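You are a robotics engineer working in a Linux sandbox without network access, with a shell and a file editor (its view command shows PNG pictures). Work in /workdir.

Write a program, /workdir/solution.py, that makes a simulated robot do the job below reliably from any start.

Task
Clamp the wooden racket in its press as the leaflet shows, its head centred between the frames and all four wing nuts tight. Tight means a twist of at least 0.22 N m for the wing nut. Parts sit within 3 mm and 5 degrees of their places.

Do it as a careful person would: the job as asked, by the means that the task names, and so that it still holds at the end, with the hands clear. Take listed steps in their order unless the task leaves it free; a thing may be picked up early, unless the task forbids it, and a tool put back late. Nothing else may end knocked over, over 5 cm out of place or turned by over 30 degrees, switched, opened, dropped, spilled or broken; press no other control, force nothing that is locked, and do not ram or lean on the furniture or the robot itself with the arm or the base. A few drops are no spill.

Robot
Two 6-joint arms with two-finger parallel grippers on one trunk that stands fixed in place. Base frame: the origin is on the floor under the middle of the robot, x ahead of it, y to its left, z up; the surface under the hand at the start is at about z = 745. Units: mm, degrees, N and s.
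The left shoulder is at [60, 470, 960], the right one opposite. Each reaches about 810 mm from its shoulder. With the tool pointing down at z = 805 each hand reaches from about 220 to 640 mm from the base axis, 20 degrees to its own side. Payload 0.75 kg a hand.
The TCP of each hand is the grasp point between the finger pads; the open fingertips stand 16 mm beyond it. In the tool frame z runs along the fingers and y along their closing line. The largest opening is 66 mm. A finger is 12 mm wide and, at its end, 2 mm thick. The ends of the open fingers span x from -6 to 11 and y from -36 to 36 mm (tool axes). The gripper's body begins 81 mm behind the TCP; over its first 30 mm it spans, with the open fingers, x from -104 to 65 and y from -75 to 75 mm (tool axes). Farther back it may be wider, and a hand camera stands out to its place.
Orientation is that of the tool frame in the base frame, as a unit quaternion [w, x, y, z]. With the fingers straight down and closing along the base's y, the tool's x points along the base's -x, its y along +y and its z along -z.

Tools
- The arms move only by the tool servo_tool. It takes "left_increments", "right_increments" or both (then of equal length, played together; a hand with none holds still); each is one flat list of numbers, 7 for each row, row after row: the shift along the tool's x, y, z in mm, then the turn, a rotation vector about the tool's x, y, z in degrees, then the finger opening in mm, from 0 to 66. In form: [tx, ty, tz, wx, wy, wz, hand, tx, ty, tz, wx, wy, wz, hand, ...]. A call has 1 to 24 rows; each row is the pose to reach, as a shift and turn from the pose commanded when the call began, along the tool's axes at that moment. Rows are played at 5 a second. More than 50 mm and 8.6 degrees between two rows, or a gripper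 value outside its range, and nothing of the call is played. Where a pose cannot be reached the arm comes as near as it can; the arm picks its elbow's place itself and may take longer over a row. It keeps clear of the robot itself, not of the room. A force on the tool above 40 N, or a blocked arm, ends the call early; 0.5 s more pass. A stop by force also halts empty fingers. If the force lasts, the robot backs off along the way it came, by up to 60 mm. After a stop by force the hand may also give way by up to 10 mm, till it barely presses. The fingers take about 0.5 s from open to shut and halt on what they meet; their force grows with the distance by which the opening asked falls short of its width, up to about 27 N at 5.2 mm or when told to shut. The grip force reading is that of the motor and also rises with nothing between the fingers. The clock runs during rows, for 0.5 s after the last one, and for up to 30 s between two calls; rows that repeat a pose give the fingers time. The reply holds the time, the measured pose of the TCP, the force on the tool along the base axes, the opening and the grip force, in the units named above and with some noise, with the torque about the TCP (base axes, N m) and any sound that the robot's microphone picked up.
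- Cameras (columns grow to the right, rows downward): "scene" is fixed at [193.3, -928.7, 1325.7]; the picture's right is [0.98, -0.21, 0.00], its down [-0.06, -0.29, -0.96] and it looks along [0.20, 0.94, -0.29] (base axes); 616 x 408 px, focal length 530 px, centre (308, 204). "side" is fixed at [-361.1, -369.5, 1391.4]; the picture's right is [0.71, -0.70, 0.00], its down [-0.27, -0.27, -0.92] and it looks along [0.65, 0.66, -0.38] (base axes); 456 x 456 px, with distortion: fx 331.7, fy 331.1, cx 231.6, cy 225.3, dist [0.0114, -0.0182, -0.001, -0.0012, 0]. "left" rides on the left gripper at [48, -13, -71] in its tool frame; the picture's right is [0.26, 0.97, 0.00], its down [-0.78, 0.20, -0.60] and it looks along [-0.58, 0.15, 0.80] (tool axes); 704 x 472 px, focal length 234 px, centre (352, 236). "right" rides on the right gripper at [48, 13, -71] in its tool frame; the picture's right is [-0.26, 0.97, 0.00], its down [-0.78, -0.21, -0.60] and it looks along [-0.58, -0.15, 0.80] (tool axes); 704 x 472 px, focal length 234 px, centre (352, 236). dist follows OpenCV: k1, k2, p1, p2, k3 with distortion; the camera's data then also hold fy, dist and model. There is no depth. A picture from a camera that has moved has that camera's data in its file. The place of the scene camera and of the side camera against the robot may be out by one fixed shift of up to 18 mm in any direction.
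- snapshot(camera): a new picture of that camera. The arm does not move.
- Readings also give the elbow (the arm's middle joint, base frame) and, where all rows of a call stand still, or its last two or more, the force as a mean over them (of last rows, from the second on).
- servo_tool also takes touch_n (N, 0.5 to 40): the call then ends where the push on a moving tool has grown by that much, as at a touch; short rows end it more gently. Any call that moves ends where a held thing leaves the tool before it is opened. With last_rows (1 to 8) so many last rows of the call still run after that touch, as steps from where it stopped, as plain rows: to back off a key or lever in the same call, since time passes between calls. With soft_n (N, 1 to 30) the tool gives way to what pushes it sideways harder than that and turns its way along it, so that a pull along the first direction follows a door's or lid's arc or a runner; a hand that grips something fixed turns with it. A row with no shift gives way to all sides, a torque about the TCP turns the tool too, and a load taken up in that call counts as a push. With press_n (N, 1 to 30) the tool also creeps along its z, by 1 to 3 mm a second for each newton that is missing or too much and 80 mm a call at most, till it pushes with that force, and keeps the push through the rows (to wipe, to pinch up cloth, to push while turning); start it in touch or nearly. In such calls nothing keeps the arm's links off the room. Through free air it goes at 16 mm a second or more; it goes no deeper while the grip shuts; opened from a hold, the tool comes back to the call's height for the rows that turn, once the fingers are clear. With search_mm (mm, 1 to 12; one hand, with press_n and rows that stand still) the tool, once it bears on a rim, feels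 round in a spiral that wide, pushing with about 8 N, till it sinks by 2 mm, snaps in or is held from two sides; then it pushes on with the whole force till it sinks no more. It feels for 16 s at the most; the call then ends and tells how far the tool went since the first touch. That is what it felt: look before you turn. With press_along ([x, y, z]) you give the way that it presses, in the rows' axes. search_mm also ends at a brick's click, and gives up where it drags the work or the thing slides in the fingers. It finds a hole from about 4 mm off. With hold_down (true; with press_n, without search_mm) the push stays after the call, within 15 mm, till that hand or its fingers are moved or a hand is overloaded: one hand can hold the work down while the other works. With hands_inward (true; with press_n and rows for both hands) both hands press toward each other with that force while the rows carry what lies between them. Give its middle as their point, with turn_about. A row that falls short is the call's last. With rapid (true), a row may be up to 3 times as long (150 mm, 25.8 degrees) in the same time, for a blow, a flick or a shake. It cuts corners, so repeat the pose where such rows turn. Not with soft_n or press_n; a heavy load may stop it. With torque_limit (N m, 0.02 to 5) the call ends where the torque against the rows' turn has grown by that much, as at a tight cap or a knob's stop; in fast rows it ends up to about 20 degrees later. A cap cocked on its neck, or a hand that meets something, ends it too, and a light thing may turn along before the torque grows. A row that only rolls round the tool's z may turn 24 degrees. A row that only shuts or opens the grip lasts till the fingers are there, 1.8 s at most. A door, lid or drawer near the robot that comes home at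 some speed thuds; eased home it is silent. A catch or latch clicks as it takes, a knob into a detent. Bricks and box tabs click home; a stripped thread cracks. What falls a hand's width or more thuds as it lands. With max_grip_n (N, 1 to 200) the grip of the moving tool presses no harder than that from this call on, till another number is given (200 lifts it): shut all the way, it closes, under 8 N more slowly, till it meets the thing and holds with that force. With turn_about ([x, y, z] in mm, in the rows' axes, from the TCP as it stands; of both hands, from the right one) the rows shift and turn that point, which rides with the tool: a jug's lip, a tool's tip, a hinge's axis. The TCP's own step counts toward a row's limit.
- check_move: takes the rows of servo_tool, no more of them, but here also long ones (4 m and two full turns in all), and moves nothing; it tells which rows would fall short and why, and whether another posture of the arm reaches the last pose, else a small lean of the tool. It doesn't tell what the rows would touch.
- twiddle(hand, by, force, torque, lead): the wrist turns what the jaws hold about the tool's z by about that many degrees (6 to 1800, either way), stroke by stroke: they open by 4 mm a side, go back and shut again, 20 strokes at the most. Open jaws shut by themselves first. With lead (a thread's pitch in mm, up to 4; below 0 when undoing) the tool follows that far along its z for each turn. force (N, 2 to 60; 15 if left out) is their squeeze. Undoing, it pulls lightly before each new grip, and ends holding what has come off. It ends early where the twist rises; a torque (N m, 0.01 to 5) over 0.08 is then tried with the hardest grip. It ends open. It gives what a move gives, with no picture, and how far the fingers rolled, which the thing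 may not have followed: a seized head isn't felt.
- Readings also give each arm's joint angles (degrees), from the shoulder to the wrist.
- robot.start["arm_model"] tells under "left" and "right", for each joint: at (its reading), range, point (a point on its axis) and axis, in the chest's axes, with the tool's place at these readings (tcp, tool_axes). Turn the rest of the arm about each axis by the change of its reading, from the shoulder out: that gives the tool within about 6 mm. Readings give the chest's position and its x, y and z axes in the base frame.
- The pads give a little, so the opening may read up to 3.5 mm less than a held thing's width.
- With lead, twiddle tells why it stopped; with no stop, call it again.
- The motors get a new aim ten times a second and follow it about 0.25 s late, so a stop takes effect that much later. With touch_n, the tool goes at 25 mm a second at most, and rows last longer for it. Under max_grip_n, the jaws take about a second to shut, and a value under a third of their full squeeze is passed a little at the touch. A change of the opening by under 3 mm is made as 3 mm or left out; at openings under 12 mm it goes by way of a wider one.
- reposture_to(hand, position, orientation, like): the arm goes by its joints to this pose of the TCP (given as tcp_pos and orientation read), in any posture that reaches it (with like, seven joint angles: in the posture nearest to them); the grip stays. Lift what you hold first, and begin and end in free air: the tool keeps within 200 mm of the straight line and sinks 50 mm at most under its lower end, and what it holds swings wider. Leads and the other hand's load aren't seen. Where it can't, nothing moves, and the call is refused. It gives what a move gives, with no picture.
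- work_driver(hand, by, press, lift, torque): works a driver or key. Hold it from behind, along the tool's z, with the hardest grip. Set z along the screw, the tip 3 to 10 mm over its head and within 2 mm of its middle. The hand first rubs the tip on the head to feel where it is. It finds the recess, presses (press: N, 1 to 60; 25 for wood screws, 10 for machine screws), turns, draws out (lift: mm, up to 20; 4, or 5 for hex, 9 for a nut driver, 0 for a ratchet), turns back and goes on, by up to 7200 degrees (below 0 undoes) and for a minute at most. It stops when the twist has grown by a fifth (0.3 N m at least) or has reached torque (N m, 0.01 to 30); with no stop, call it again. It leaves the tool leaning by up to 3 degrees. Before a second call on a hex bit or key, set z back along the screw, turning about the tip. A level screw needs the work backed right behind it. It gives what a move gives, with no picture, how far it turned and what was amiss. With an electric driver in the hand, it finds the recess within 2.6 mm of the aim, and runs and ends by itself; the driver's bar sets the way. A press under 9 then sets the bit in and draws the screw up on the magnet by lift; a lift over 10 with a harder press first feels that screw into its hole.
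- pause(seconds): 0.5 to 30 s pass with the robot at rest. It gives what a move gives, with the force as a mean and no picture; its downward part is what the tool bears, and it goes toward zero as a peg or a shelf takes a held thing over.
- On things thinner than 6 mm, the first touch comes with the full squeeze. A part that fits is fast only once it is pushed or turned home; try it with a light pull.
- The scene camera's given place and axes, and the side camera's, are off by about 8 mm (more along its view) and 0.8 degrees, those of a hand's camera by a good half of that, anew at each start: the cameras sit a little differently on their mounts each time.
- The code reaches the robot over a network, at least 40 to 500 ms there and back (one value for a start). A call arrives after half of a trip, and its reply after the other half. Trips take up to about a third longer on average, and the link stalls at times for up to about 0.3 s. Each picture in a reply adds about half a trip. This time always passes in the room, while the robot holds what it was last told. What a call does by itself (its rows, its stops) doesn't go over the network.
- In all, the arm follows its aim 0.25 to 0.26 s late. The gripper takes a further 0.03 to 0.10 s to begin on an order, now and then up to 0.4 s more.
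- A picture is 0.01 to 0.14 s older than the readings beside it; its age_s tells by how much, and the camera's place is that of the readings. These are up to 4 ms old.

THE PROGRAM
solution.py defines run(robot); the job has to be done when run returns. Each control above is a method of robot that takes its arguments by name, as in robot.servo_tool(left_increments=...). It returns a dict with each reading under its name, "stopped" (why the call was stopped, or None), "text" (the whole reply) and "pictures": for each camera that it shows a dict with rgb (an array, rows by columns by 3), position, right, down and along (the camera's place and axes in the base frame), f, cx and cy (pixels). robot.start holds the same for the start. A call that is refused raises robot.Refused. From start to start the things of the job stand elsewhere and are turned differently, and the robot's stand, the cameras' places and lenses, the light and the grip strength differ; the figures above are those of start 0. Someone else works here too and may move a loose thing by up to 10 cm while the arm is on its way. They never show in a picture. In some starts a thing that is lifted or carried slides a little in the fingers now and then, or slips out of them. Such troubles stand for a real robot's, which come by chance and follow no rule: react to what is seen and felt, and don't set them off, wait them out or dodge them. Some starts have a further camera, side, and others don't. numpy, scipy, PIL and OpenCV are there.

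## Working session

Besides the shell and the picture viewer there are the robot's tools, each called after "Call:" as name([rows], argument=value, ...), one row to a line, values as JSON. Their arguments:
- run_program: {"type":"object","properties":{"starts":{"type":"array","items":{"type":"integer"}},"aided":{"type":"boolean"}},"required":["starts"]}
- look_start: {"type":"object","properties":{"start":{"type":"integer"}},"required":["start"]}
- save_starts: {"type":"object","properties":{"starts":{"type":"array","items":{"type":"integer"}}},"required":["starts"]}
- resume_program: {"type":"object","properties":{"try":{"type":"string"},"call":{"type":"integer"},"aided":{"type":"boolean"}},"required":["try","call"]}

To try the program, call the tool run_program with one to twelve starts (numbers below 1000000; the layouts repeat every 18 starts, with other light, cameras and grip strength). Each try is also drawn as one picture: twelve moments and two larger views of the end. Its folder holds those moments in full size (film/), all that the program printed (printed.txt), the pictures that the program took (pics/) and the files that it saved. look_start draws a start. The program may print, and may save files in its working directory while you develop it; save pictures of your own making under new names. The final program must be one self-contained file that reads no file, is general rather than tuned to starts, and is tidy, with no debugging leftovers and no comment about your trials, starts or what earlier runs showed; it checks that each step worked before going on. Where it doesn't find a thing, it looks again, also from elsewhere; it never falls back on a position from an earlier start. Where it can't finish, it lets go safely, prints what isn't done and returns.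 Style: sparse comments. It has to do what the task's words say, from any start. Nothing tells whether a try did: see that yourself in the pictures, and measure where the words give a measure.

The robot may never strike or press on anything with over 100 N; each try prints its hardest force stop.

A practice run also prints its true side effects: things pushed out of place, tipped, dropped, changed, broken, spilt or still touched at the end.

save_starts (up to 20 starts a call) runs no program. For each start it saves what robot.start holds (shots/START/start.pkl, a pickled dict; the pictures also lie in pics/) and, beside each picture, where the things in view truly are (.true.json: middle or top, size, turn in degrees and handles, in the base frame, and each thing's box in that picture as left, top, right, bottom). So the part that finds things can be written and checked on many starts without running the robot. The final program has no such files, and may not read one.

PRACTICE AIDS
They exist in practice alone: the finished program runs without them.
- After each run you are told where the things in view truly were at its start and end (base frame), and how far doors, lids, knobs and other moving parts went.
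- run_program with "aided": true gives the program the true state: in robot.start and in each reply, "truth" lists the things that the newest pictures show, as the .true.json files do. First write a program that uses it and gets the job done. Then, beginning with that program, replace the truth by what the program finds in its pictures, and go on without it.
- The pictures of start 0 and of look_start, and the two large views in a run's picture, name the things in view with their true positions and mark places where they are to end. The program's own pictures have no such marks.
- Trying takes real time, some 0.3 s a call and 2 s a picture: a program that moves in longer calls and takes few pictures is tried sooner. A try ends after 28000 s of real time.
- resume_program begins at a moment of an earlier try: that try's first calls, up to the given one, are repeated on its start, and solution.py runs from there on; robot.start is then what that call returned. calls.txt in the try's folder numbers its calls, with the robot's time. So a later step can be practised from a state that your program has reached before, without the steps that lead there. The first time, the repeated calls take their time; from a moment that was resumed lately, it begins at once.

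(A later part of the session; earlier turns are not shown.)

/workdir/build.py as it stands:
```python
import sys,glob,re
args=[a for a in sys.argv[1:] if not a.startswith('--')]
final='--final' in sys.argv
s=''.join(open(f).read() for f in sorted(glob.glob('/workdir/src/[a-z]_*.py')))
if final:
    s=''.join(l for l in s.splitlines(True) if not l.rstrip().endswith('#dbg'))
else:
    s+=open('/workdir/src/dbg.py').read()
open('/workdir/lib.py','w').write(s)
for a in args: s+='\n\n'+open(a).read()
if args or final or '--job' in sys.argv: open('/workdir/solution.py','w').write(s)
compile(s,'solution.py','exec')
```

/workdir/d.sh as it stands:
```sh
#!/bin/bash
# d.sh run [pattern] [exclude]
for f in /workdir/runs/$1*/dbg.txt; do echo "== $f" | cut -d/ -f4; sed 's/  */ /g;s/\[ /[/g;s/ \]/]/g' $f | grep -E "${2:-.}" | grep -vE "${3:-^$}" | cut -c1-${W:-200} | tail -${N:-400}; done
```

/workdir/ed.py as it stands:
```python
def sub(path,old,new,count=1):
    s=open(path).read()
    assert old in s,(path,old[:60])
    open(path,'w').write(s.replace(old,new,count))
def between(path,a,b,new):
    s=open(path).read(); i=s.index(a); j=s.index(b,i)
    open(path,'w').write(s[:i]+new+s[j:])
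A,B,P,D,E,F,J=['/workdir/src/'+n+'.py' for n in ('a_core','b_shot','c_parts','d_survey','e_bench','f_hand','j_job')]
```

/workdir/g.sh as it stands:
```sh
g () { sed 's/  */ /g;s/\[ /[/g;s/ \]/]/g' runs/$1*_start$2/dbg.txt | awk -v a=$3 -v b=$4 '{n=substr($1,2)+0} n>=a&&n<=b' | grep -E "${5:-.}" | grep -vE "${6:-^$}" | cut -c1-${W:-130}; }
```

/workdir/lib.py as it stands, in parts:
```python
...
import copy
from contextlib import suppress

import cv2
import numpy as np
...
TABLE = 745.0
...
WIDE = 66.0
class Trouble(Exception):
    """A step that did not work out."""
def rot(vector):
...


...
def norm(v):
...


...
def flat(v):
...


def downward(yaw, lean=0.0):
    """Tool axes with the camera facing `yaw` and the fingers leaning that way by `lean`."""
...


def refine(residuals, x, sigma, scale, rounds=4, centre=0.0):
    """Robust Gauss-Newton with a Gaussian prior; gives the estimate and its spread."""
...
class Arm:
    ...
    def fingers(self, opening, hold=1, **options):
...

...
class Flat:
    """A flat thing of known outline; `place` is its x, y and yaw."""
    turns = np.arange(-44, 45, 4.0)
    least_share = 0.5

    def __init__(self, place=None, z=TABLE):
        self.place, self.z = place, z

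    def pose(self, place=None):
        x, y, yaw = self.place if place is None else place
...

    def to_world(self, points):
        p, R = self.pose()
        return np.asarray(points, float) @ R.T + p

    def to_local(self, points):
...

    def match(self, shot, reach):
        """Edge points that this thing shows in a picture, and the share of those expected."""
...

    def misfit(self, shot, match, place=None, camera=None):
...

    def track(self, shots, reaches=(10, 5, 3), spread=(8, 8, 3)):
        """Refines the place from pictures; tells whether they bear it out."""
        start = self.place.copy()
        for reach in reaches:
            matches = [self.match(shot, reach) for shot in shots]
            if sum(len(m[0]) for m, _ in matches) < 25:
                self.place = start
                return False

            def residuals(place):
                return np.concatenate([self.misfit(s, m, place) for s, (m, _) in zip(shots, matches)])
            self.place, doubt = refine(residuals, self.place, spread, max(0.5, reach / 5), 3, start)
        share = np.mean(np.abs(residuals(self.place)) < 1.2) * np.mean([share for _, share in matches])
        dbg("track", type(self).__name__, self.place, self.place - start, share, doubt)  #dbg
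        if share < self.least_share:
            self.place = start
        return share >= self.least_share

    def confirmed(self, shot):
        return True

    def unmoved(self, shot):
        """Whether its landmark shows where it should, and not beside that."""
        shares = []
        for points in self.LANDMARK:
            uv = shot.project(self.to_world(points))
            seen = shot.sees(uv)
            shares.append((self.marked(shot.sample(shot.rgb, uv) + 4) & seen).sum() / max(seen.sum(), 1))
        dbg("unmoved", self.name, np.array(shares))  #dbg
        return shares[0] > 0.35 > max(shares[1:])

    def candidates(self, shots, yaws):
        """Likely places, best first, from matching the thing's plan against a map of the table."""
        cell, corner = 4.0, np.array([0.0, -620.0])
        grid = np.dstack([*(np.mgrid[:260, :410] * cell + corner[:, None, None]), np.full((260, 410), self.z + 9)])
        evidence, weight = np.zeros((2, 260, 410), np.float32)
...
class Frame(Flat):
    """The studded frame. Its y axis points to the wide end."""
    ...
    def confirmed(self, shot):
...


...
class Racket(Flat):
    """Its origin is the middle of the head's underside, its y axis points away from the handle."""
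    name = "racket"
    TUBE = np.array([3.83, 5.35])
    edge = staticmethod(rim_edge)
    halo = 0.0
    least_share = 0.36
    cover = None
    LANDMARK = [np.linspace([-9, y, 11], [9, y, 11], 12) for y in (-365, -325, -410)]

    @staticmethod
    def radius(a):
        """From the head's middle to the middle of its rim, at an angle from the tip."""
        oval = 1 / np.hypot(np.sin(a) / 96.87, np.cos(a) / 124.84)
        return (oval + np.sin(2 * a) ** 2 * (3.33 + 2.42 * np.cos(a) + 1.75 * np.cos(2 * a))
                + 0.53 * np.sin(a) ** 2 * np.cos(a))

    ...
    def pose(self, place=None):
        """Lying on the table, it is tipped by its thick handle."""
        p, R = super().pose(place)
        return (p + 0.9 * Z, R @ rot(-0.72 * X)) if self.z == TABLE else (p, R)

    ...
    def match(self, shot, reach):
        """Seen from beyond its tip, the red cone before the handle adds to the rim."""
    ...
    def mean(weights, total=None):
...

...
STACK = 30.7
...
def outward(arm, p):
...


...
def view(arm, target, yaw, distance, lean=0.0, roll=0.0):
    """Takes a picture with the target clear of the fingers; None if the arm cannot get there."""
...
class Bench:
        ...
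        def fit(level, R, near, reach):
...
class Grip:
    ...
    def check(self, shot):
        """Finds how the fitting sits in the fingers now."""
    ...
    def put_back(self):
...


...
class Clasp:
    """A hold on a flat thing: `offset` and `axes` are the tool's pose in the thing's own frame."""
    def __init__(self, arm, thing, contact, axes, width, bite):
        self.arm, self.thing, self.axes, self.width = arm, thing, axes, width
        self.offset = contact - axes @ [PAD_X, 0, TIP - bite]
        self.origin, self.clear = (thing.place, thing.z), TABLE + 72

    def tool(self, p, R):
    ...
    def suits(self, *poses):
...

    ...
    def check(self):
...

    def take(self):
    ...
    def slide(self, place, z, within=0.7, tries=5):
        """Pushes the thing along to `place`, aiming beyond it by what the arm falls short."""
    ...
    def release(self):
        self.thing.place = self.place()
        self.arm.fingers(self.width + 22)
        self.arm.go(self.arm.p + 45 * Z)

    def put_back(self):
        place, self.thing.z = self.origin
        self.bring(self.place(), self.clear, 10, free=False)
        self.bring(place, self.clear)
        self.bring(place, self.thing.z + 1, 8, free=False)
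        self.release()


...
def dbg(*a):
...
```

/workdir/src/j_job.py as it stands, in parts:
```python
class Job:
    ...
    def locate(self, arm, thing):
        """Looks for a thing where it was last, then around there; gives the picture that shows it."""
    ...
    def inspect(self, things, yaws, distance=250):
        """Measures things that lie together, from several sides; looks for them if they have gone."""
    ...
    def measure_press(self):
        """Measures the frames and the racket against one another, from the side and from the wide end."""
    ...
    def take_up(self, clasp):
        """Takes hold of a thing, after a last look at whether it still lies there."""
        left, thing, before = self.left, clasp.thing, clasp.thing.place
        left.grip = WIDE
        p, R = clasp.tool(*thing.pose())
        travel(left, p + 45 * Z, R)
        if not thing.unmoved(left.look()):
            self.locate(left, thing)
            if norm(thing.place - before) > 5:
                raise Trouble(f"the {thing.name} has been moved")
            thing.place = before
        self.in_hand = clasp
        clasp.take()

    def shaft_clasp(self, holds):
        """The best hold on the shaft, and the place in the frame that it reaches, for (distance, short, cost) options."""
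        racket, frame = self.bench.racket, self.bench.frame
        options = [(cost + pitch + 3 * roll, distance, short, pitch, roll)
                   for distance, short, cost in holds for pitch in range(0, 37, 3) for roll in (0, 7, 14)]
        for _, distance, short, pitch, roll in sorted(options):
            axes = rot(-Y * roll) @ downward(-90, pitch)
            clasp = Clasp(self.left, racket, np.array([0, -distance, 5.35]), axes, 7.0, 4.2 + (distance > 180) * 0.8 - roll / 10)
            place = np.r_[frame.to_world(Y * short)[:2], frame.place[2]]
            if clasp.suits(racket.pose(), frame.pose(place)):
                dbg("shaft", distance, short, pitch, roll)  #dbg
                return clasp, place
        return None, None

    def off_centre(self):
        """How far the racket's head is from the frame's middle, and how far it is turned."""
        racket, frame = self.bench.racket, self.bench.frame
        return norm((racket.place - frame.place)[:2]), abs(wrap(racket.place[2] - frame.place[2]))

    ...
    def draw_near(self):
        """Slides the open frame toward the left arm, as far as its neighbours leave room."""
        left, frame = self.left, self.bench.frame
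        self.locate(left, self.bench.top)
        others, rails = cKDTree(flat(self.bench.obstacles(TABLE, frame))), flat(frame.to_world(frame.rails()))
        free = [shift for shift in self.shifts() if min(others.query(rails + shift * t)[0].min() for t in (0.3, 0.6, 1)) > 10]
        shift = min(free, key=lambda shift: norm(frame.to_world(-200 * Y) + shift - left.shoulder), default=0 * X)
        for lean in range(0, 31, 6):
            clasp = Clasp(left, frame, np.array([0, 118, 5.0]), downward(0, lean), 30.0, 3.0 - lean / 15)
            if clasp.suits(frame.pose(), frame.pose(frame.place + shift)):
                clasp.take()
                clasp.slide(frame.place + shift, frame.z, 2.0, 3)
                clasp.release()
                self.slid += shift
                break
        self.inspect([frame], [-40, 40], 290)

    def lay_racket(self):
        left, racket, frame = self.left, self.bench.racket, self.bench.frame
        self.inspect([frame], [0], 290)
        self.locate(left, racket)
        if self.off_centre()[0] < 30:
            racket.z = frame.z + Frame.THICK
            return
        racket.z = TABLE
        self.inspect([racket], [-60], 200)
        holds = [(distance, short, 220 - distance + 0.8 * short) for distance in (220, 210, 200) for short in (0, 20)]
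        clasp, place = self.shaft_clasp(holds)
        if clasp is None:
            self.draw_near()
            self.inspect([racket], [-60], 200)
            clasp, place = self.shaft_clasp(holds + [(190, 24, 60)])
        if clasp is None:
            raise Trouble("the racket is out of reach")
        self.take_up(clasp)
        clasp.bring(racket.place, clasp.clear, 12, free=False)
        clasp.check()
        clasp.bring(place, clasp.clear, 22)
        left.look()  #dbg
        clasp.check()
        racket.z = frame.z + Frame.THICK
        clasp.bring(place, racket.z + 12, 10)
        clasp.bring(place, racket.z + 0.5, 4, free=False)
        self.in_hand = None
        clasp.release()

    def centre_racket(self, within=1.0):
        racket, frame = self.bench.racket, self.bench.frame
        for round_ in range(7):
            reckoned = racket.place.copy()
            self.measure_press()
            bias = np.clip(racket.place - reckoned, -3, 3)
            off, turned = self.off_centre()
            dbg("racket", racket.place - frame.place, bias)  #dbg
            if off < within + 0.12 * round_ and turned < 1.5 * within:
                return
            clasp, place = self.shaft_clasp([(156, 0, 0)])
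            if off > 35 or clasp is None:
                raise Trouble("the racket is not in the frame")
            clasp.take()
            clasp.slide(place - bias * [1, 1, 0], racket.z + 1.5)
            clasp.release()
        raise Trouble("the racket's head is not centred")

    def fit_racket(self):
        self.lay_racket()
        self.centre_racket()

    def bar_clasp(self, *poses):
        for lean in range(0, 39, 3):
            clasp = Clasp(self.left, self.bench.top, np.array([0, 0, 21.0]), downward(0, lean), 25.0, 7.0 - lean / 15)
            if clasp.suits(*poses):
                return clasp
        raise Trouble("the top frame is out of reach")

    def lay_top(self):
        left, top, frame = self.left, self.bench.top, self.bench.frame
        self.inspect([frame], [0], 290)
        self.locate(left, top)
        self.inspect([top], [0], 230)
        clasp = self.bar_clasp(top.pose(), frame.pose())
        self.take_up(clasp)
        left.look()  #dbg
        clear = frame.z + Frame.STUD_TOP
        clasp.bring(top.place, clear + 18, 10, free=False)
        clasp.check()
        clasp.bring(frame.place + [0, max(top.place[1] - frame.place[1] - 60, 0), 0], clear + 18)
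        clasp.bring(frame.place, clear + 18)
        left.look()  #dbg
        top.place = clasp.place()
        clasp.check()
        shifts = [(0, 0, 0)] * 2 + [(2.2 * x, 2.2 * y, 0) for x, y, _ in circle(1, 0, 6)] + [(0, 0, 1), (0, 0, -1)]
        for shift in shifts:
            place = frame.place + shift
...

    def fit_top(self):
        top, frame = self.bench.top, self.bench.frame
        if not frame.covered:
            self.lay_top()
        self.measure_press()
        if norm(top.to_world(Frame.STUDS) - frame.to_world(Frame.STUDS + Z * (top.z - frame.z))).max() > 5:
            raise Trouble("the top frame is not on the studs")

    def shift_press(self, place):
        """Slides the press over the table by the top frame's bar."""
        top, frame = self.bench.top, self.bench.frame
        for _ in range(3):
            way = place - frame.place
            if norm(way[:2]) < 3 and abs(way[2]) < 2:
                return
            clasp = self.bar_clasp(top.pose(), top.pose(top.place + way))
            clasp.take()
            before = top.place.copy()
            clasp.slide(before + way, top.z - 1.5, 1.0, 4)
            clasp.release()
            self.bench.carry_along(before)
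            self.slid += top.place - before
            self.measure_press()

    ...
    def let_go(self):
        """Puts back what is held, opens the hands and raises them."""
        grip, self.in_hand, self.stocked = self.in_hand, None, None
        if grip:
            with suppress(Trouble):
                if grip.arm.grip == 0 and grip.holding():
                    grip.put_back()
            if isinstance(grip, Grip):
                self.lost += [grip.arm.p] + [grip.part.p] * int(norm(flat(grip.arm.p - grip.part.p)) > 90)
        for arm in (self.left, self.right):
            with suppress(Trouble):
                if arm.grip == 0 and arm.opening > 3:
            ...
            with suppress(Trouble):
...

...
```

```bash
cd /workdir && python3 - <<'E'
from ed import *
between(B,'''    """A flat thing of known outline;''','''    def to_world(self, points):''','''    """A flat thing of known outline; `place` is its x, y and yaw, `tipped` its rise and tilt if it lies on something."""
    turns = np.arange(-44, 45, 4.0)
    least_share = 0.5
    tipping = (20, 8, 8)

    def __init__(self):
        self.place, self.z, self.tipped = None, TABLE, np.zeros(3)
        self.home = None

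    def pose(self, place=None):
        x, y, yaw, rise, *tilt = np.r_[self.place, self.tipped] if place is None else np.r_[place, 0, 0, 0][:6]
        return np.array([x, y, self.z + rise]), rot(Z * yaw) @ rot([*tilt, 0])

''')
between(B,'''    def track(self, shots''','''    def confirmed(self, shot):
        return True''','''    def track(self, shots, reaches=(10, 5, 3), spread=(8, 8, 3)):
        """Refines the place from pictures; gives the share of its outline that they bear out, or 0."""
        known = self.place, self.tipped
        x = start = np.concatenate(known)[:len(spread)]
        for reach in reaches:
            matches = [self.match(shot, reach) for shot in shots]
            if sum(len(m[0]) for m, _ in matches) < 25:
                break

            def residuals(place):
                return np.concatenate([self.misfit(s, m, place) for s, (m, _) in zip(shots, matches)])
            x, doubt = refine(residuals, x, spread, max(0.5, reach / 5), 3, start)
            self.place, self.tipped = x[:3], np.r_[x, 0, 0, 0][3:6]
        else:
            share = np.mean(np.abs(residuals(x)) < 1.2) * np.mean([share for _, share in matches])
            dbg("track", type(self).__name__, x, x - start, share, doubt) if len(x) == 3 else 0  #dbg
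            if share >= self.least_share:
                return share
        self.place, self.tipped = known
        return 0

    def settle(self, shots, other):
        """Finds it where it may have come down askew on the `other` thing; tells whether it shows."""
        self.z, fits = TABLE, [(0, self.place, np.zeros(3))]
        for place in [self.place] + self.candidates(shots, self.place[2] + self.turns):
            for rise, *tilt in [(0, 0, 0), (14, 0, 0), (44, 0, 0), (24, 0, 12), (24, 0, -12), (24, 9, 0), (24, -9, 0)]:
                self.place, self.tipped = place, np.array([rise, *np.clip(tilt, -2 * np.array(self.tipping[1:]), 2 * np.array(self.tipping[1:]))])
                share = self.track(shots, (20, 12, 7, 4, 3), (25, 25, 10, *self.tipping))
                if self.tipped[0] > (6 if norm((self.place - other.place)[:2]) < 100 else -6):
                    fits.append((share, self.place, self.tipped))
        share, self.place, self.tipped = max(fits, key=lambda fit: fit[0])
        dbg("settle", self.name, self.place, self.tipped, np.sort([f[0] for f in fits])[::-1][:6])  #dbg
        return share > 0

''')
sub(B,'''        p, R = super().pose(place)
        return (p + 0.9 * Z, R @ rot(-0.72 * X)) if self.z == TABLE else (p, R)''','''        p, R = super().pose(place)
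        return (p + 0.9 * Z, R @ rot(X * ((p[2] - TABLE) / 9.3 - 0.72))) if self.z == TABLE else (p, R)''')
sub(B,'''        """Lying on the table, it is tipped by its thick handle."""''','''        """Outside the frame, it is tipped by its thick handle, which rests on the table."""''')
sub(B,'''    least_share = 0.36
''','''    least_share = 0.36
    tipping = (20, 0.4, 8)
''')

between(J,'''    def shaft_clasp(self, holds):''','''    def off_centre(self):''','''    def recover(self, thing, seat, clasp_for):
        """Looks how a thing has come down. Tells whether it lies at its `seat` on the frame; else sees it onto the table."""
        left, frame = self.left, self.bench.frame
        left.grip, middle = WIDE, flat(thing.place) + Z * TABLE
        shots = [view(left, middle, outward(left, middle) + yaw, 330, 6) for yaw in (-60, 0, 70)]
        found = thing.settle([shot for shot in shots if shot], frame)
        (rise, *tilt), centred = thing.tipped, norm((thing.place - frame.place)[:2]) < 30
        if not found or norm(tilt) < 2.2 and abs(rise - seat * centred) < 4:
            thing.z, thing.tipped = TABLE + seat * centred, np.zeros(3)
            return centred
        self.in_hand = clasp = clasp_for(thing.home)
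        clasp.take()
        clasp.put_back()
        self.in_hand = None
        return False

    def shaft_clasp(self, holds):
        """The best hold on the shaft, and the place that it goes with, of (distance, place, cost) options."""
        racket = self.bench.racket
        options = [(cost + pitch + 3 * roll, distance, pitch, roll, place)
                   for distance, place, cost in holds for pitch in range(0, 37, 3) for roll in (0, 7, 14)]
        for _, distance, pitch, roll, place in sorted(options, key=lambda option: option[0]):
            axes = rot(-Y * roll) @ downward(-90, pitch)
            clasp = Clasp(self.left, racket, np.array([0, -distance, 5.35]), axes, 7.0, 4.2 + (distance > 180) * 0.8 - roll / 10)
            if clasp.suits(racket.pose(), self.bench.frame.pose(place)):
                dbg("shaft", distance, place, pitch, roll)  #dbg
                return clasp, place
        raise Trouble("the racket is out of reach")

    def clear_of_studs(self, place):
        """A hold on the shaft of the fallen racket."""
        bench = self.bench
        studs = bench.racket.to_local(bench.frame.to_world(Frame.STUDS))
        return self.shaft_clasp([(distance, place, abs(distance - 220) + 4 * max(45 - norm(flat(studs + Y * distance)).min(), 0))
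                                 for distance in range(180, 261, 10)])[0]

''')
between(J,'''    def lay_racket(self):''','''        self.take_up(clasp)
        clasp.bring(racket.place''','''    def lay_racket(self):
        left, racket, frame = self.left, self.bench.racket, self.bench.frame

        def hold(*options):
            self.inspect([racket], [-60], 200)
            return self.shaft_clasp([(distance, np.r_[frame.to_world(Y * short)[:2], frame.place[2]], 0.8 * short - distance)
                                     for distance, short in [*product((220, 210, 200), (0, 20)), *options]])
        self.inspect([frame], [0], 290)
        self.locate(left, racket)
        try:
            clasp, place = hold()
        except Trouble:
            self.draw_near()
            clasp, place = hold((190, 24))
''')
sub(J,'''            clasp, place = self.shaft_clasp([(156, 0, 0)])
            if off > 35 or clasp is None:
                raise Trouble("the racket is not in the frame")
''','''            if off > 35:
                raise Trouble("the racket is not in the frame")
            clasp, place = self.shaft_clasp([(156, frame.place, 0)])
''')
between(J,'''    def fit_racket(self):''','''        clasp = self.bar_clasp(top.pose(), frame.pose())''','''    def fit_racket(self):
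        racket = self.bench.racket
        if racket.home is None or not self.recover(racket, Frame.THICK, self.clear_of_studs):
            self.lay_racket()
        self.centre_racket()

    def bar_clasp(self, place, along=0.0):
        """A hold on the top frame's bar, with which it can be taken to `place`."""
        top = self.bench.top
        for lean in range(0, 46, 3):
            clasp = Clasp(self.left, top, np.array([along, 0, 21.0]), downward(0, lean), 25.0, 7.0 - lean / 15)
            if clasp.suits(top.pose(), top.pose(place)):
                return clasp
        raise Trouble("the top frame is out of reach")

    def lay_top(self):
        left, top, frame = self.left, self.bench.top, self.bench.frame
        self.inspect([frame], [0], 290)
        self.locate(left, top)
        self.inspect([top], [0], 230)
        far = norm(flat(top.place - left.shoulder))
        if far > 645:
            nearer = top.place - X * (far - 590)
            clasp = self.bar_clasp(nearer, -45.0)
            clasp.take()
            clasp.slide(nearer, top.z, 4.0, 2)
            clasp.release()
            self.inspect([top], [0], 230)
''')
sub(J,"clasp = self.bar_clasp(top.pose(), frame.pose())","clasp = self.bar_clasp(frame.place)")
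sub(J,"clasp = self.bar_clasp(top.pose(), top.pose(top.place + way))","clasp = self.bar_clasp(top.place + way)")
sub(J,'''        clasp.release()
        frame.covered, self.bench.racket.cover = True, top
''','''        clasp.release()
''')
between(J,'''    def fit_top(self):''','''        self.measure_press()
        if norm(top.to_world''','''    def fit_top(self):
        top, frame, racket = self.bench.top, self.bench.frame, self.bench.racket
        frame.covered, racket.cover = False, None
        if top.home is None:
            self.lay_top()
        elif not self.recover(top, STACK - Frame.THICK, self.bar_clasp):
            self.fit_racket()
            self.lay_top()
        frame.covered, racket.cover = True, top
''')
sub(J,'''        self.in_hand = clasp
        clasp.take()

    def recover''','''        self.in_hand, thing.home = clasp, thing.place
        clasp.take()

    def recover''')
sub(J,'''            if isinstance(grip, Grip):
                self.lost''','''            if isinstance(grip, Clasp):
                grip.thing.place = grip.thing.place if grip.arm.grip else grip.place()
            else:
                self.lost''')
sub(F,'''        self.origin, self.clear = (thing.place, thing.z), TABLE + 72
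''','''        self.clear = TABLE + 72
''')
sub(F,'''        self.thing.place = self.place()
        self.arm.fingers(self.width + 22)''','''        self.thing.place, self.thing.tipped = self.place(), np.zeros(3)
        self.arm.fingers(self.width + 22)''')
between(F,'''        place, self.thing.z = self.origin''','''        self.release()''','''        self.bring(self.place(), self.clear, 10, free=False)
        self.bring(self.thing.home, self.clear)
        self.thing.z = TABLE
        self.bring(self.thing.home, TABLE + 1, 8, free=False)
''')
sub(A,"from contextlib import suppress\n","from contextlib import suppress\nfrom itertools import product\n")
E
cat > test_c.py <<'E'
DROPS={}
_bring=Clasp.bring
def bring(self,place,z,step=20.0,**o):
    job=JOB[0]; name=self.thing.name
    way=np.asarray(place)-self.place()
    seed=int(abs(job.robot.start["left_tcp_pos"][0]*10+job.robot.start["right_tcp_pos"][1]*70))
    f=np.random.default_rng(seed+len(name)).uniform(0.35,1.0)
    far=norm((self.place()-job.bench.frame.place)[:2]); goal=norm((place-job.bench.frame.place)[:2])
    if name not in DROPS and z>TABLE+55 and goal<30 and far>50 and name in ("racket","top frame"):
        DROPS[name]=1
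        start=np.r_[self.thing.home]
        _bring(self,start+(place-start)*f,z,step,**o)
        dbg("DROP",name,f,self.place())
        self.arm.fingers(self.width+10); self.arm.fingers(0)
        self.check()
    _bring(self,place,z,step,**o)
Clasp.bring=bring
JOB=[]
def plan(s):
    JOB.append(s)
    return [("s",s.survey),("r",s.fit_racket),("t",s.fit_top),("c",s.centre_racket)]
Job.plan=plan
E
python3 build.py test_c.py && grep -n "def let_go" -A14 src/j_job.py
```

```text
646:    def let_go(self):
647-        """Puts back what is held, opens the hands and raises them."""
648-        grip, self.in_hand, self.stocked = self.in_hand, None, None
649-        if grip:
650-            with suppress(Trouble):
651-                if grip.arm.grip == 0 and grip.holding():
652-                    grip.put_back()
653-            if isinstance(grip, Clasp):
654-                grip.thing.place = grip.thing.place if grip.arm.grip else grip.place()
655-            else:
656-                self.lost += [grip.arm.p] + [grip.part.p] * int(norm(flat(grip.arm.p - grip.part.p)) > 90)
657-        for arm in (self.left, self.right):
658-            with suppress(Trouble):
659-                if arm.grip == 0 and arm.opening > 3:
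660-                    low = min(arm.p[2], self.bench.support(arm.tip) + TIP + 6)
```

```bash
cd /workdir && python3 - <<'E'
from ed import *
sub(J,"def recover(self, thing, seat, clasp_for):","def recover(self, thing, seat, within, clasp_for):")
sub(J,"norm((thing.place - frame.place)[:2]) < 30\n        if not found","norm((thing.place - frame.place)[:2]) < within\n        if not found")
sub(J,"self.recover(racket, Frame.THICK, self","self.recover(racket, Frame.THICK, 30, self")
sub(J,"self.recover(top, STACK - Frame.THICK, self","self.recover(top, STACK - Frame.THICK, 6, self")
sub(B,"""            for rise, *tilt in [(0, 0, 0), (14, 0, 0), (44, 0, 0), (24, 0, 12), (24, 0, -12), (24, 9, 0), (24, -9, 0)]:
                self.place, self.tipped = place, np.array([rise, *np.clip(tilt, -2 * np.array(self.tipping[1:]), 2 * np.array(self.tipping[1:]))])
""","""            for spreads in [(0, 0, 0), (0.7, 0, 0), (2.2, 0, 0), (1.2, 0, 1.5), (1.2, 0, -1.5), (1.2, 1.1, 0), (1.2, -1.1, 0)]:
                self.place, self.tipped = place, np.multiply(spreads, self.tipping)
""")
E
python3 build.py test_c.py
```

```text
(no output)
```

Call:
run_program(starts=[7,0,3,4,6,10], aided=true)

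```text
start 7: the program ran to its end; ended at 538 s after 226 calls; force stops 0; side effects: none; picture: runs/037_start7/film.png
truly, at the start (base frame, mm): studded press frame middle [510.0, 311.0, 768.0], turned -90.0 degrees; wooden racket middle [360.0, 426.0, 756.0], turned -90.0 degrees; top press frame middle [714.0, 633.0, 759.0], turned -92.0 degrees; black spacer middle [317.0, -4.0, 759.0], turned -20.0 degrees; steel washer middle [374.0, 23.0, 763.0], turned 94.0 degrees; black spacer middle [534.0, -55.0, 750.0], turned -81.0 degrees; steel washer middle [378.0, -33.0, 763.0], turned 94.0 degrees; black spacer middle [345.0, -114.0, 759.0], turned 107.0 degrees; steel washer middle [382.0, -89.0, 763.0], turned 94.0 degrees; black spacer middle [325.0, -54.0, 759.0], turned -146.0 degrees; steel washer middle [386.0, -144.0, 763.0], turned 94.0 degrees; wing nut middle [416.0, 13.0, 761.0], turned 151.0 degrees; wing nut middle [436.0, -28.0, 764.0], turned -176.0 degrees; wing nut middle [440.0, -84.0, 764.0], turned -176.0 degrees; wing nut middle [444.0, -140.0, 764.0], turned -176.0 degrees; fittings board middle [380.0, -61.0, 753.0], turned -86.0 degrees
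truly, at the end (base frame, mm): studded press frame middle [510.0, 311.0, 768.0], turned -90.0 degrees; wooden racket middle [512.0, 106.0, 760.0], turned -89.0 degrees; top press frame middle [509.0, 312.0, 780.0], turned -90.0 degrees; black spacer middle [317.0, -4.0, 759.0], turned -20.0 degrees; steel washer middle [374.0, 23.0, 763.0], turned 94.0 degrees; black spacer middle [534.0, -55.0, 750.0], turned -81.0 degrees; steel washer middle [378.0, -33.0, 763.0], turned 94.0 degrees; black spacer middle [345.0, -114.0, 759.0], turned 107.0 degrees; steel washer middle [382.0, -89.0, 763.0], turned 94.0 degrees; black spacer middle [325.0, -54.0, 759.0], turned -146.0 degrees; steel washer middle [386.0, -144.0, 763.0], turned 94.0 degrees; wing nut middle [415.0, 14.0, 761.0], turned 151.0 degrees; wing nut middle [436.0, -28.0, 764.0], turned -176.0 degrees; wing nut middle [440.0, -84.0, 764.0], turned -176.0 degrees; wing nut middle [444.0, -140.0, 764.0], turned -176.0 degrees; white butt cap middle [521.0, -489.0, 760.0], turned -90.0 degrees

start 0: the program ran to its end; ended at 458 s after 240 calls; force stops 0; side effects: none; picture: runs/037_start0/film.png
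truly, at the start (base frame, mm): studded press frame middle [531.0, 320.0, 768.0], turned -90.0 degrees; wooden racket middle [381.0, 436.0, 756.0], turned -90.0 degrees; top press frame middle [630.0, 680.0, 759.0], turned -89.0 degrees; black spacer middle [511.0, 23.0, 750.0], turned -54.0 degrees; steel washer middle [376.0, 42.0, 763.0], turned 87.0 degrees; black spacer middle [328.0, 27.0, 759.0], turned 45.0 degrees; steel washer middle [372.0, -14.0, 763.0], turned 87.0 degrees; black spacer middle [505.0, -34.0, 750.0], turned -88.0 degrees; steel washer middle [369.0, -69.0, 763.0], turned 87.0 degrees; black spacer middle [532.0, -111.0, 750.0], turned -14.0 degrees; steel washer middle [366.0, -125.0, 763.0], turned 87.0 degrees; wing nut middle [433.0, 39.0, 764.0], turned 177.0 degrees; wing nut middle [430.0, -17.0, 764.0], turned 177.0 degrees; wing nut middle [427.0, -73.0, 764.0], turned 177.0 degrees; wing nut middle [443.0, -137.0, 761.0], turned -76.0 degrees; fittings board middle [371.0, -41.0, 753.0], turned -93.0 degrees
truly, at the end (base frame, mm): studded press frame middle [531.0, 320.0, 768.0], turned -90.0 degrees; wooden racket middle [531.0, 114.0, 765.0], turned -90.0 degrees; top press frame middle [531.0, 321.0, 781.0], turned -91.0 degrees; black spacer middle [511.0, 23.0, 750.0], turned -54.0 degrees; steel washer middle [376.0, 42.0, 763.0], turned 87.0 degrees; black spacer middle [328.0, 27.0, 759.0], turned 45.0 degrees; steel washer middle [372.0, -14.0, 763.0], turned 87.0 degrees; black spacer middle [505.0, -34.0, 750.0], turned -88.0 degrees; steel washer middle [369.0, -69.0, 763.0], turned 87.0 degrees; black spacer middle [533.0, -110.0, 750.0], turned -13.0 degrees; steel washer middle [366.0, -125.0, 763.0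], turned 87.0 degrees; wing nut middle [433.0, 39.0, 764.0], turned 177.0 degrees; wing nut middle [430.0, -17.0, 764.0], turned 177.0 degrees; wing nut middle [427.0, -73.0, 764.0], turned 177.0 degrees; wing nut middle [443.0, -137.0, 761.0], turned -76.0 degrees; white butt cap middle [521.0, -489.0, 760.0], turned -90.0 degrees

start 3: the program ran to its end; ended at 688 s after 289 calls; force stops 0; side effects: none; picture: runs/037_start3/film.png
truly, at the start (base frame, mm): studded press frame middle [470.0, 164.0, 768.0], turned -91.0 degrees; wooden racket middle [322.0, 283.0, 756.0], turned -91.0 degrees; top press frame middle [601.0, 472.0, 759.0], turned -99.0 degrees; black spacer middle [285.0, -167.0, 759.0], turned -18.0 degrees; steel washer middle [331.0, -127.0, 763.0], turned 93.0 degrees; black spacer middle [426.0, -128.0, 759.0], turned 64.0 degrees; steel washer middle [334.0, -183.0, 763.0], turned 93.0 degrees; black spacer middle [281.0, -268.0, 759.0], turned 124.0 degrees; steel washer middle [337.0, -239.0, 763.0], turned 93.0 degrees; black spacer middle [477.0, -181.0, 750.0], turned 49.0 degrees; steel washer middle [340.0, -295.0, 763.0], turned 93.0 degrees; wing nut middle [389.0, -124.0, 764.0], turned -177.0 degrees; wing nut middle [392.0, -180.0, 764.0], turned -177.0 degrees; wing nut middle [395.0, -236.0, 764.0], turned -177.0 degrees; wing nut middle [398.0, -292.0, 764.0], turned -177.0 degrees; fittings board middle [336.0, -211.0, 753.0], turned -87.0 degrees
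truly, at the end (base frame, mm): studded press frame middle [469.0, 164.0, 768.0], turned -91.0 degrees; wooden racket middle [464.0, -40.0, 760.0], turned -92.0 degrees; top press frame middle [469.0, 165.0, 780.0], turned -91.0 degrees; black spacer middle [285.0, -167.0, 759.0], turned -18.0 degrees; steel washer middle [331.0, -127.0, 763.0], turned 93.0 degrees; black spacer middle [432.0, -126.0, 755.0], turned 63.0 degrees; steel washer middle [334.0, -183.0, 763.0], turned 93.0 degrees; black spacer middle [281.0, -268.0, 759.0], turned 124.0 degrees; steel washer middle [337.0, -239.0, 763.0], turned 93.0 degrees; black spacer middle [484.0, -180.0, 750.0], turned 50.0 degrees; steel washer middle [340.0, -295.0, 763.0], turned 93.0 degrees; wing nut middle [389.0, -124.0, 764.0], turned -177.0 degrees; wing nut middle [392.0, -180.0, 764.0], turned -177.0 degrees; wing nut middle [388.0, -214.0, 761.0], turned -154.0 degrees; wing nut middle [398.0, -292.0, 764.0], turned -177.0 degrees; fittings board middle [336.0, -211.0, 753.0], turned -87.0 degrees

start 4: the program ran to its end; ended at 440 s after 231 calls; force stops 0; side effects: none; picture: runs/037_start4/film.png
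truly, at the start (base frame, mm): studded press frame middle [481.0, 209.0, 768.0], turned -91.0 degrees; wooden racket middle [333.0, 327.0, 756.0], turned -91.0 degrees; top press frame middle [632.0, 547.0, 759.0], turned -114.0 degrees; black spacer middle [284.0, -79.0, 759.0], turned 46.0 degrees; steel washer middle [326.0, -61.0, 763.0], turned 90.0 degrees; black spacer middle [428.0, -219.0, 755.0], turned -98.0 degrees; steel washer middle [326.0, -117.0, 763.0], turned 90.0 degrees; black spacer middle [427.0, -114.0, 754.0], turned -79.0 degrees; steel washer middle [326.0, -173.0, 763.0], turned 90.0 degrees; black spacer middle [278.0, -117.0, 759.0], turned 7.0 degrees; steel washer middle [326.0, -229.0, 763.0], turned 90.0 degrees; wing nut middle [369.0, -57.0, 761.0], turned -101.0 degrees; wing nut middle [384.0, -117.0, 764.0], turned -180.0 degrees; wing nut middle [384.0, -173.0, 764.0], turned -180.0 degrees; wing nut middle [384.0, -229.0, 764.0], turned -180.0 degrees; fittings board middle [326.0, -145.0, 753.0], turned -90.0 degrees
truly, at the end (base frame, mm): studded press frame middle [481.0, 209.0, 768.0], turned -91.0 degrees; wooden racket middle [477.0, 4.0, 760.0], turned -91.0 degrees; top press frame middle [480.0, 210.0, 780.0], turned -91.0 degrees; black spacer middle [284.0, -79.0, 759.0], turned 46.0 degrees; steel washer middle [326.0, -61.0, 763.0], turned 90.0 degrees; black spacer middle [428.0, -219.0, 755.0], turned -98.0 degrees; steel washer middle [326.0, -117.0, 763.0], turned 90.0 degrees; black spacer middle [427.0, -114.0, 754.0], turned -79.0 degrees; steel washer middle [326.0, -173.0, 763.0], turned 90.0 degrees; black spacer middle [278.0, -117.0, 759.0], turned 7.0 degrees; steel washer middle [326.0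, -229.0, 763.0], turned 90.0 degrees; wing nut middle [368.0, -59.0, 761.0], turned -101.0 degrees; wing nut middle [387.0, -117.0, 764.0], turned 178.0 degrees; wing nut middle [384.0, -173.0, 764.0], turned -180.0 degrees; wing nut middle [384.0, -229.0, 764.0], turned -180.0 degrees; red scrap tray middle [491.0, -475.0, 759.0], turned -90.0 degrees

start 6: the program ran to its end; ended at 461 s after 237 calls; force stops 0; side effects: none; picture: runs/037_start6/film.png
truly, at the start (base frame, mm): studded press frame middle [431.0, 370.0, 768.0], turned -90.0 degrees; wooden racket middle [281.0, 486.0, 756.0], turned -90.0 degrees; top press frame middle [571.0, 723.0, 759.0], turned -76.0 degrees; black spacer middle [420.0, -32.0, 750.0], turned -38.0 degrees; steel washer middle [276.0, 89.0, 763.0], turned 90.0 degrees; black spacer middle [408.0, 91.0, 750.0], turned -43.0 degrees; steel washer middle [276.0, 33.0, 763.0], turned 90.0 degrees; black spacer middle [223.0, -41.0, 759.0], turned 34.0 degrees; steel washer middle [276.0, -23.0, 763.0], turned 90.0 degrees; black spacer middle [421.0, -73.0, 750.0], turned 7.0 degrees; steel washer middle [276.0, -79.0, 763.0], turned 90.0 degrees; wing nut middle [334.0, 89.0, 764.0], turned -180.0 degrees; wing nut middle [334.0, 33.0, 764.0], turned -180.0 degrees; wing nut middle [346.0, -17.0, 761.0], turned -180.0 degrees; wing nut middle [352.0, -76.0, 761.0], turned 95.0 degrees; fittings board middle [276.0, 5.0, 753.0], turned -90.0 degrees
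truly, at the end (base frame, mm): studded press frame middle [431.0, 370.0, 768.0], turned -90.0 degrees; wooden racket middle [431.0, 165.0, 760.0], turned -90.0 degrees; top press frame middle [431.0, 370.0, 780.0], turned -90.0 degrees; black spacer middle [409.0, -32.0, 750.0], turned -41.0 degrees; steel washer middle [276.0, 89.0, 763.0], turned 90.0 degrees; black spacer middle [408.0, 91.0, 750.0], turned -43.0 degrees; steel washer middle [276.0, 33.0, 763.0], turned 90.0 degrees; black spacer middle [223.0, -41.0, 759.0], turned 34.0 degrees; steel washer middle [276.0, -23.0, 763.0], turned 90.0 degrees; black spacer middle [409.0, -71.0, 750.0], turned -11.0 degrees; steel washer middle [276.0, -79.0, 763.0], turned 90.0 degrees; wing nut middle [334.0, 89.0, 764.0], turned 180.0 degrees; wing nut middle [334.0, 33.0, 764.0], turned 180.0 degrees; wing nut middle [346.0, -17.0, 761.0], turned -180.0 degrees; wing nut middle [352.0, -76.0, 761.0], turned 95.0 degrees; white butt cap middle [421.0, -439.0, 760.0], turned -90.0 degrees

start 10: the program ran to its end; ended at 536 s after 263 calls; force stops 0; side effects: none; picture: runs/037_start10/film.png
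truly, at the start (base frame, mm): studded press frame middle [531.0, 153.0, 768.0], turned -90.0 degrees; wooden racket middle [381.0, 269.0, 756.0], turned -90.0 degrees; top press frame middle [663.0, 498.0, 759.0], turned -78.0 degrees; black spacer middle [517.0, -195.0, 750.0], turned -41.0 degrees; steel washer middle [376.0, -111.0, 763.0], turned 90.0 degrees; black spacer middle [316.0, -167.0, 759.0], turned 90.0 degrees; steel washer middle [376.0, -167.0, 763.0], turned 90.0 degrees; black spacer middle [496.0, -110.0, 750.0], turned 109.0 degrees; steel washer middle [376.0, -223.0, 763.0], turned 90.0 degrees; black spacer middle [316.0, -279.0, 759.0], turned 90.0 degrees; steel washer middle [376.0, -279.0, 763.0], turned 90.0 degrees; wing nut middle [434.0, -111.0, 764.0], turned -180.0 degrees; wing nut middle [451.0, -185.0, 761.0], turned 116.0 degrees; wing nut middle [434.0, -223.0, 764.0], turned -180.0 degrees; wing nut middle [434.0, -279.0, 764.0], turned -180.0 degrees; fittings board middle [376.0, -195.0, 753.0], turned -90.0 degrees
truly, at the end (base frame, mm): studded press frame middle [506.0, 203.0, 768.0], turned -90.0 degrees; wooden racket middle [505.0, -3.0, 760.0], turned -90.0 degrees; top press frame middle [505.0, 204.0, 780.0], turned -90.0 degrees; black spacer middle [528.0, -198.0, 750.0], turned -47.0 degrees; steel washer middle [376.0, -111.0, 763.0], turned 90.0 degrees; black spacer middle [316.0, -167.0, 759.0], turned 90.0 degrees; steel washer middle [376.0, -167.0, 763.0], turned 90.0 degrees; black spacer middle [512.0, -108.0, 750.0], turned 115.0 degrees; steel washer middle [376.0, -223.0, 763.0], turned 90.0 degrees; black spacer middle [316.0, -279.0, 759.0], turned 90.0 degrees; steel washer middle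 [376.0, -279.0, 763.0], turned 90.0 degrees; wing nut middle [435.0, -112.0, 764.0], turned -176.0 degrees; wing nut middle [450.0, -186.0, 761.0], turned 117.0 degrees; wing nut middle [434.0, -223.0, 764.0], turned -180.0 degrees; wing nut middle [434.0, -279.0, 764.0], turned -180.0 degrees; fittings board middle [376.0, -195.0, 753.0], turned -90.0 degrees
```

```bash
cd /workdir; ./d.sh 037 'TROUBLE|DROP|settle|TEXT|shaft [12][^5]|CHECKP' 'survey' | cut -c1-140
```

```text
037_start0
[49] shaft 220 [532.59 314.41 -0.47] 12 0
[60] DROP racket 0.65 [478.96 427.77 -0.3]
[62] TROUBLE fit_racket the racket is not in the fingers
[70] settle racket [480.28 430.23 0.87] [32.16 -0.09 11.91] [0.91 0.91 0.9 0.9 0.9 0.9]
[70] shaft 190 [383.31 635.29 -0.28] 0 0
[90] shaft 220 [532.62 314.43 -0.47] 12 0
[138] CHECKPOINT 1 fit_racket clock 269.20 cpu 8.40
[154] DROP top frame 0.36 [595.6 542.72 0.59]
[156] TROUBLE fit_top the top frame is not in the fingers
[164] settle top frame [596.82 541.34 -0.08] [25.11 -11.14 -0.06] [0.75 0.75 0.75 0.75 0.75 0.75]
[181] settle racket [531.79 313.64 0.14] [13.48 -0.74 -0.79] [0.89 0.89 0.88 0.88 0.88 0.88]
[218] CHECKPOINT 2 fit_top clock 411.90 cpu 12.31
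[238] CHECKPOINT 3 centre_racket clock 452.00 cpu 12.74
037_start10
[71] shaft 220 [499.56 218.32 -0.69] 33 0
[86] DROP racket 0.59 [448.92 323.03 -1.06]
[88] TROUBLE fit_racket the racket is not in the fingers
[96] settle racket [450.05 321.19 3.51] [32.25 -0.39 11.92] [0.84 0.83 0.83 0.83 0.83 0.83]
[96] shaft 210 [376.8 472.37 -1.6] 0 0
[116] shaft 220 [499.65 218.36 -0.79] 33 0
[173] CHECKPOINT 1 fit_racket clock 358.70 cpu 11.09
[193] DROP top frame 0.59 [562.33 319.45 3.98]
[195] TROUBLE fit_top the top frame is not in the fingers
[203] settle top frame [564.24 318.95 3.] [31.32 -9.05 -5.81] [0.75 0.75 0.75 0.75 0.75 0.75]
[220] settle racket [499.36 198.27 -0.46] [12.02 -0.17 -0.42] [0.9 0.9 0.9 0.9 0.9 0.9]
[257] CHECKPOINT 2 fit_top clock 518.90 cpu 14.46
[261] CHECKPOINT 3 centre_racket clock 529.00 cpu 14.64
037_start3
[49] shaft 220 [463.43 179.9 -1.64] 33 0
[62] DROP racket 0.67 [415.48 283.55 -2.39]
[64] TROUBLE fit_racket the racket is not in the fingers
[72] settle racket [419.05 285.02 3.07] [33.43 -0.64 11.99] [0.83 0.82 0.82 0.82 0.82 0.82]
[72] shaft 220 [318.22 487.95 -4.54] 3 0
[81] TROUBLE fit_racket the racket is not in the fingers
[90] settle racket [419.82 284.87 2.69] [33.39 -0.66 11.97] [0.86 0.85 0.85 0.85 0.84 0.84]
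[90] shaft 220 [318.22 487.95 -4.54] 3 0
[111] shaft 220 [463.46 180.05 -1.67] 33 0
[165] CHECKPOINT 1 fit_racket clock 402.20 cpu 9.85
[181] DROP top frame 0.77 [492.04 232.5 -3.41]
[183] TROUBLE fit_top the top frame is not in the fingers
[191] settle top frame [492.69 232.23 -3.13] [20.76 -0.08 -0.03] [0.63 0.63 0.63 0.63 0.63 0.63]
[208] settle racket [462.84 159.53 -1.84] [12.93 -0.39 0.03] [0.82 0.81 0.81 0.81 0.81 0.81]
[283] CHECKPOINT 2 fit_top clock 668.80 cpu 13.65
[287] CHECKPOINT 3 centre_racket clock 680.30 cpu 13.83
037_start4
[49] shaft 220 [482.56 209.73 -0.85] 27 0
[58] DROP racket 0.43 [398.25 394.09 -1.26]
[60] TROUBLE fit_racket the racket is not in the fingers
[68] settle racket [399.72 395.25 0.3] [38.91 -1.36 17.96] [0.84 0.84 0.84 0.83 0.83 0.83]
[68] shaft 220 [335.18 531.39 -1.44] 0 0
[86] shaft 220 [482.76 209.74 -0.76] 27 0
[143] CHECKPOINT 1 fit_racket clock 275.60 cpu 8.50
[164] DROP top frame 0.46 [562.06 392.96 -13.05]
[166] TROUBLE fit_top the top frame is not in the fingers
[174] settle top frame [562.2 392.31 -13.46] [13.09 -5.79 -0.07] [0.82 0.82 0.81 0.81 0.81 0.81]
[191] settle racket [482.03 210.07 -0.64] [11.57 -0.16 -0.41] [0.92 0.92 0.92 0.92 0.92 0.92]
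[225] CHECKPOINT 2 fit_top clock 423.60 cpu 12.40
[229] CHECKPOINT 3 centre_racket clock 433.40 cpu 12.57
037_start6
[45] shaft 220 [422.59 362.29 -0.62] 24 0
[54] DROP racket 0.72 [382.48 454.72 -0.7]
[56] TROUBLE fit_racket the racket is not in the fingers
[64] settle racket [383.02 454.69 -0.34] [29.37 0.02 11.47] [0.77 0.77 0.76 0.76 0.76 0.76]
[64] shaft 180 [276.43 684.83 0.15] 15 0
[86] shaft 220 [422.56 362.56 -0.62] 21 0
[119] CHECKPOINT 1 fit_racket clock 237.60 cpu 8.02
[137] DROP top frame 0.82 [446.43 423.46 2.27]
[139] TROUBLE fit_top the top frame is not in the fingers
[147] settle top frame [448.97 422.83 2.57] [33.95 2.23 -7.87] [0.72 0.72 0.72 0.72 0.72 0.71]
[164] settle racket [423.58 362.81 1.14] [11.69 -0.01 -0.23] [0.87 0.87 0.87 0.87 0.86 0.86]
[217] CHECKPOINT 2 fit_top clock 418.60 cpu 11.97
[235] CHECKPOINT 3 centre_racket clock 455.20 cpu 12.41
037_start7
[49] shaft 220 [515. 309.59 -0.09] 9 0
[58] DROP racket 0.78 [480.51 381.03 -0.]
[60] TROUBLE fit_racket the racket is not in the fingers
[68] settle racket [481.01 382.25 1.15] [29.43 -0.69 11.25] [0.85 0.85 0.85 0.85 0.85 0.85]
[68] shaft 220 [363.44 630.17 0.08] 0 0
[88] shaft 220 [514.93 309.26 -0.06] 9 0
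[128] CHECKPOINT 1 fit_racket clock 307.30 cpu 8.15
[154] DROP top frame 0.77 [542.01 383.54 -0.7]
[156] TROUBLE fit_top the top frame is not in the fingers
[164] settle top frame [542.52 384.09 -0.72] [20.92 -5.98 2.98] [0.72 0.72 0.72 0.72 0.72 0.72]
[181] settle racket [514.35 309.35 0.59] [12.5 -0.31 -0.01] [0.9 0.9 0.89 0.89 0.89 0.89]
[220] CHECKPOINT 2 fit_top clock 518.00 cpu 11.73
[224] CHECKPOINT 3 centre_racket clock 529.70 cpu 11.89
```

```bash
cd /workdir && cat > tw.py <<'E'
import re,sys,glob,numpy as np
for f in sorted(glob.glob(f'/workdir/runs/{sys.argv[1]}*/dbg.txt')):
    L=[re.sub(r' +',' ',l.strip()) for l in open(f)]
    st=[float(l.split('] ')[2].split()[0]) for l in L if '] stroke' in l]
    if not st: continue
    out=[];cur=[]
    for l in L:
        if '] wind' in l: cur.append([float(x) for x in l.split()[2:5]])
        if 'CHECKPOINT' in l and 'tighten' in l:
            c=np.array(cur); cur=[]
            out.append('%d:%.2f/%.0f'%(len(c),c[-1,1],c[-1,2]))
    print(f.split('/')[3][4:],'free %.2f..%.2f..%.2f'%tuple(np.percentile(st,[10,50,90])),*out)
E
python3 tw.py 036; . ./g.sh; g 036 5 1190 1260 'wind|CHECK' | cut -c1-70 | tail -42
```

```text
start0 free 0.00..0.03..0.07 27:0.38/14 27:0.38/14 22:0.38/14 30:0.43/14 7:0.57/14 7:0.45/13 11:0.51/14 7:0.45/14
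start12 free 0.01..0.04..0.08 49:0.35/14 52:0.35/13 39:0.38/13 31:0.38/13 13:0.72/13 15:0.47/14 10:0.52/14 16:0.51/13
start13 free 0.00..0.04..0.08 27:0.35/13 38:0.33/13 44:0.36/13 64:0.40/13 12:0.50/13 16:0.42/14 13:0.43/14 16:0.36/13
start16 free 0.00..0.03..0.07 39:0.39/14 23:0.37/14 29:0.36/14 25:0.38/14 9:0.74/14 6:0.53/14 8:0.56/14 8:0.41/14
start17 free 0.01..0.04..0.08 37:0.34/13 37:0.39/13 26:0.34/14 25:0.33/14 6:0.51/13 11:0.56/13 12:0.56/13 8:0.34/14
start2 free 0.00..0.03..0.07 34:0.36/14 28:0.37/14 25:0.38/13 28:0.40/14 6:0.57/14 6:0.50/14 19:0.42/21 12:0.41/14
start4 free 0.01..0.04..0.08 26:0.37/13 21:0.39/14 30:0.37/13 17:0.65/13 13:0.55/14 13:0.43/13 13:0.49/14 13:0.61/14
start5 free 0.01..0.05..0.07 50:0.39/13 54:0.35/14 32:0.35/13 40:0.35/14 13:0.66/14 14:0.61/14 12:0.49/14 7:0.57/13
start9 free 0.01..0.04..0.08 30:0.34/14 22:0.37/14 20:0.34/14 26:0.37/14 6:0.55/13 6:0.57/13 9:0.56/14 9:0.38/14
[1194] wind 101.06 0.11 13.20 [385.39 190.98 795.88]
[1195] wind 98.18 0.06 13.20 [385.38 190.9 795.77]
[1196] wind 95.48 0.06 13.00 [385.28 190.83 795.77]
[1197] wind 92.50 0.12 13.20 [385.29 190.81 795.78]
[1198] wind 89.47 0.11 13.20 [385.27 190.83 795.66]
[1199] wind 86.44 0.12 13.20 [385.3 190.73 795.68]
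[1200] wind 83.70 0.20 13.20 [385.29 190.84 795.66]
[1201] wind 81.16 0.21 13.20 [385.32 190.84 795.58]
[1202] wind 78.11 0.23 13.20 [385.41 190.82 795.59]
[1203] wind 75.26 0.21 13.20 [385.39 190.74 795.57]
[1204] wind 72.07 0.19 13.20 [385.52 190.74 795.59]
[1205] wind 69.46 0.24 13.20 [385.6 190.85 795.57]
[1206] wind 67.20 0.37 13.50 [385.7 190.83 795.57]
[1207] wind 65.78 0.61 13.50 [385.72 190.91 795.49]
[1210] CHECKPOINT 23 tighten clock 2137.60 cpu 60.57
[1223] wind -2.33 0.14 13.20 [388.01 427.01 796.46]
[1224] wind -5.98 0.10 13.20 [388.25 426.91 796.49]
[1225] wind -8.29 0.11 13.00 [388.29 426.8 796.36]
[1226] wind -11.47 0.10 13.20 [388.33 426.63 796.38]
[1227] wind -14.42 0.14 13.00 [388.66 426.35 796.51]
[1228] wind -16.99 0.16 13.20 [388.81 426.17 796.39]
[1229] wind -20.01 0.20 13.00 [388.9 425.9 796.4]
[1230] wind -22.48 0.25 13.20 [389.09 425.68 796.49]
[1231] wind -26.29 0.18 13.20 [388.85 425.55 796.43]
[1232] wind -28.59 0.21 13.20 [388.89 425.44 796.4]
[1233] wind -32.26 0.23 13.20 [388.72 425.67 796.36]
[1234] wind -33.53 0.49 13.50 [388.52 425.95 796.45]
[1237] CHECKPOINT 24 tighten clock 2176.00 cpu 61.15
[1250] wind 31.94 0.11 13.20 [537.71 175.44 795.79]
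[1251] wind 28.90 0.08 13.20 [537.6 175.44 795.76]
[1252] wind 25.86 0.08 13.20 [537.51 175.53 795.78]
[1253] wind 22.92 0.07 13.20 [537.52 175.51 795.8]
[1255] wind 8.68 0.24 13.00 [537.02 175.73 795.39]
[1256] wind 6.20 0.35 13.20 [536.92 175.83 795.49]
[1257] wind 4.40 0.57 13.20 [537.02 175.82 795.49]
[1260] CHECKPOINT 25 tighten clock 2210.80 cpu 61.67
```

```bash
cd /workdir && python3 build.py --job
```

```text
(no output)
```

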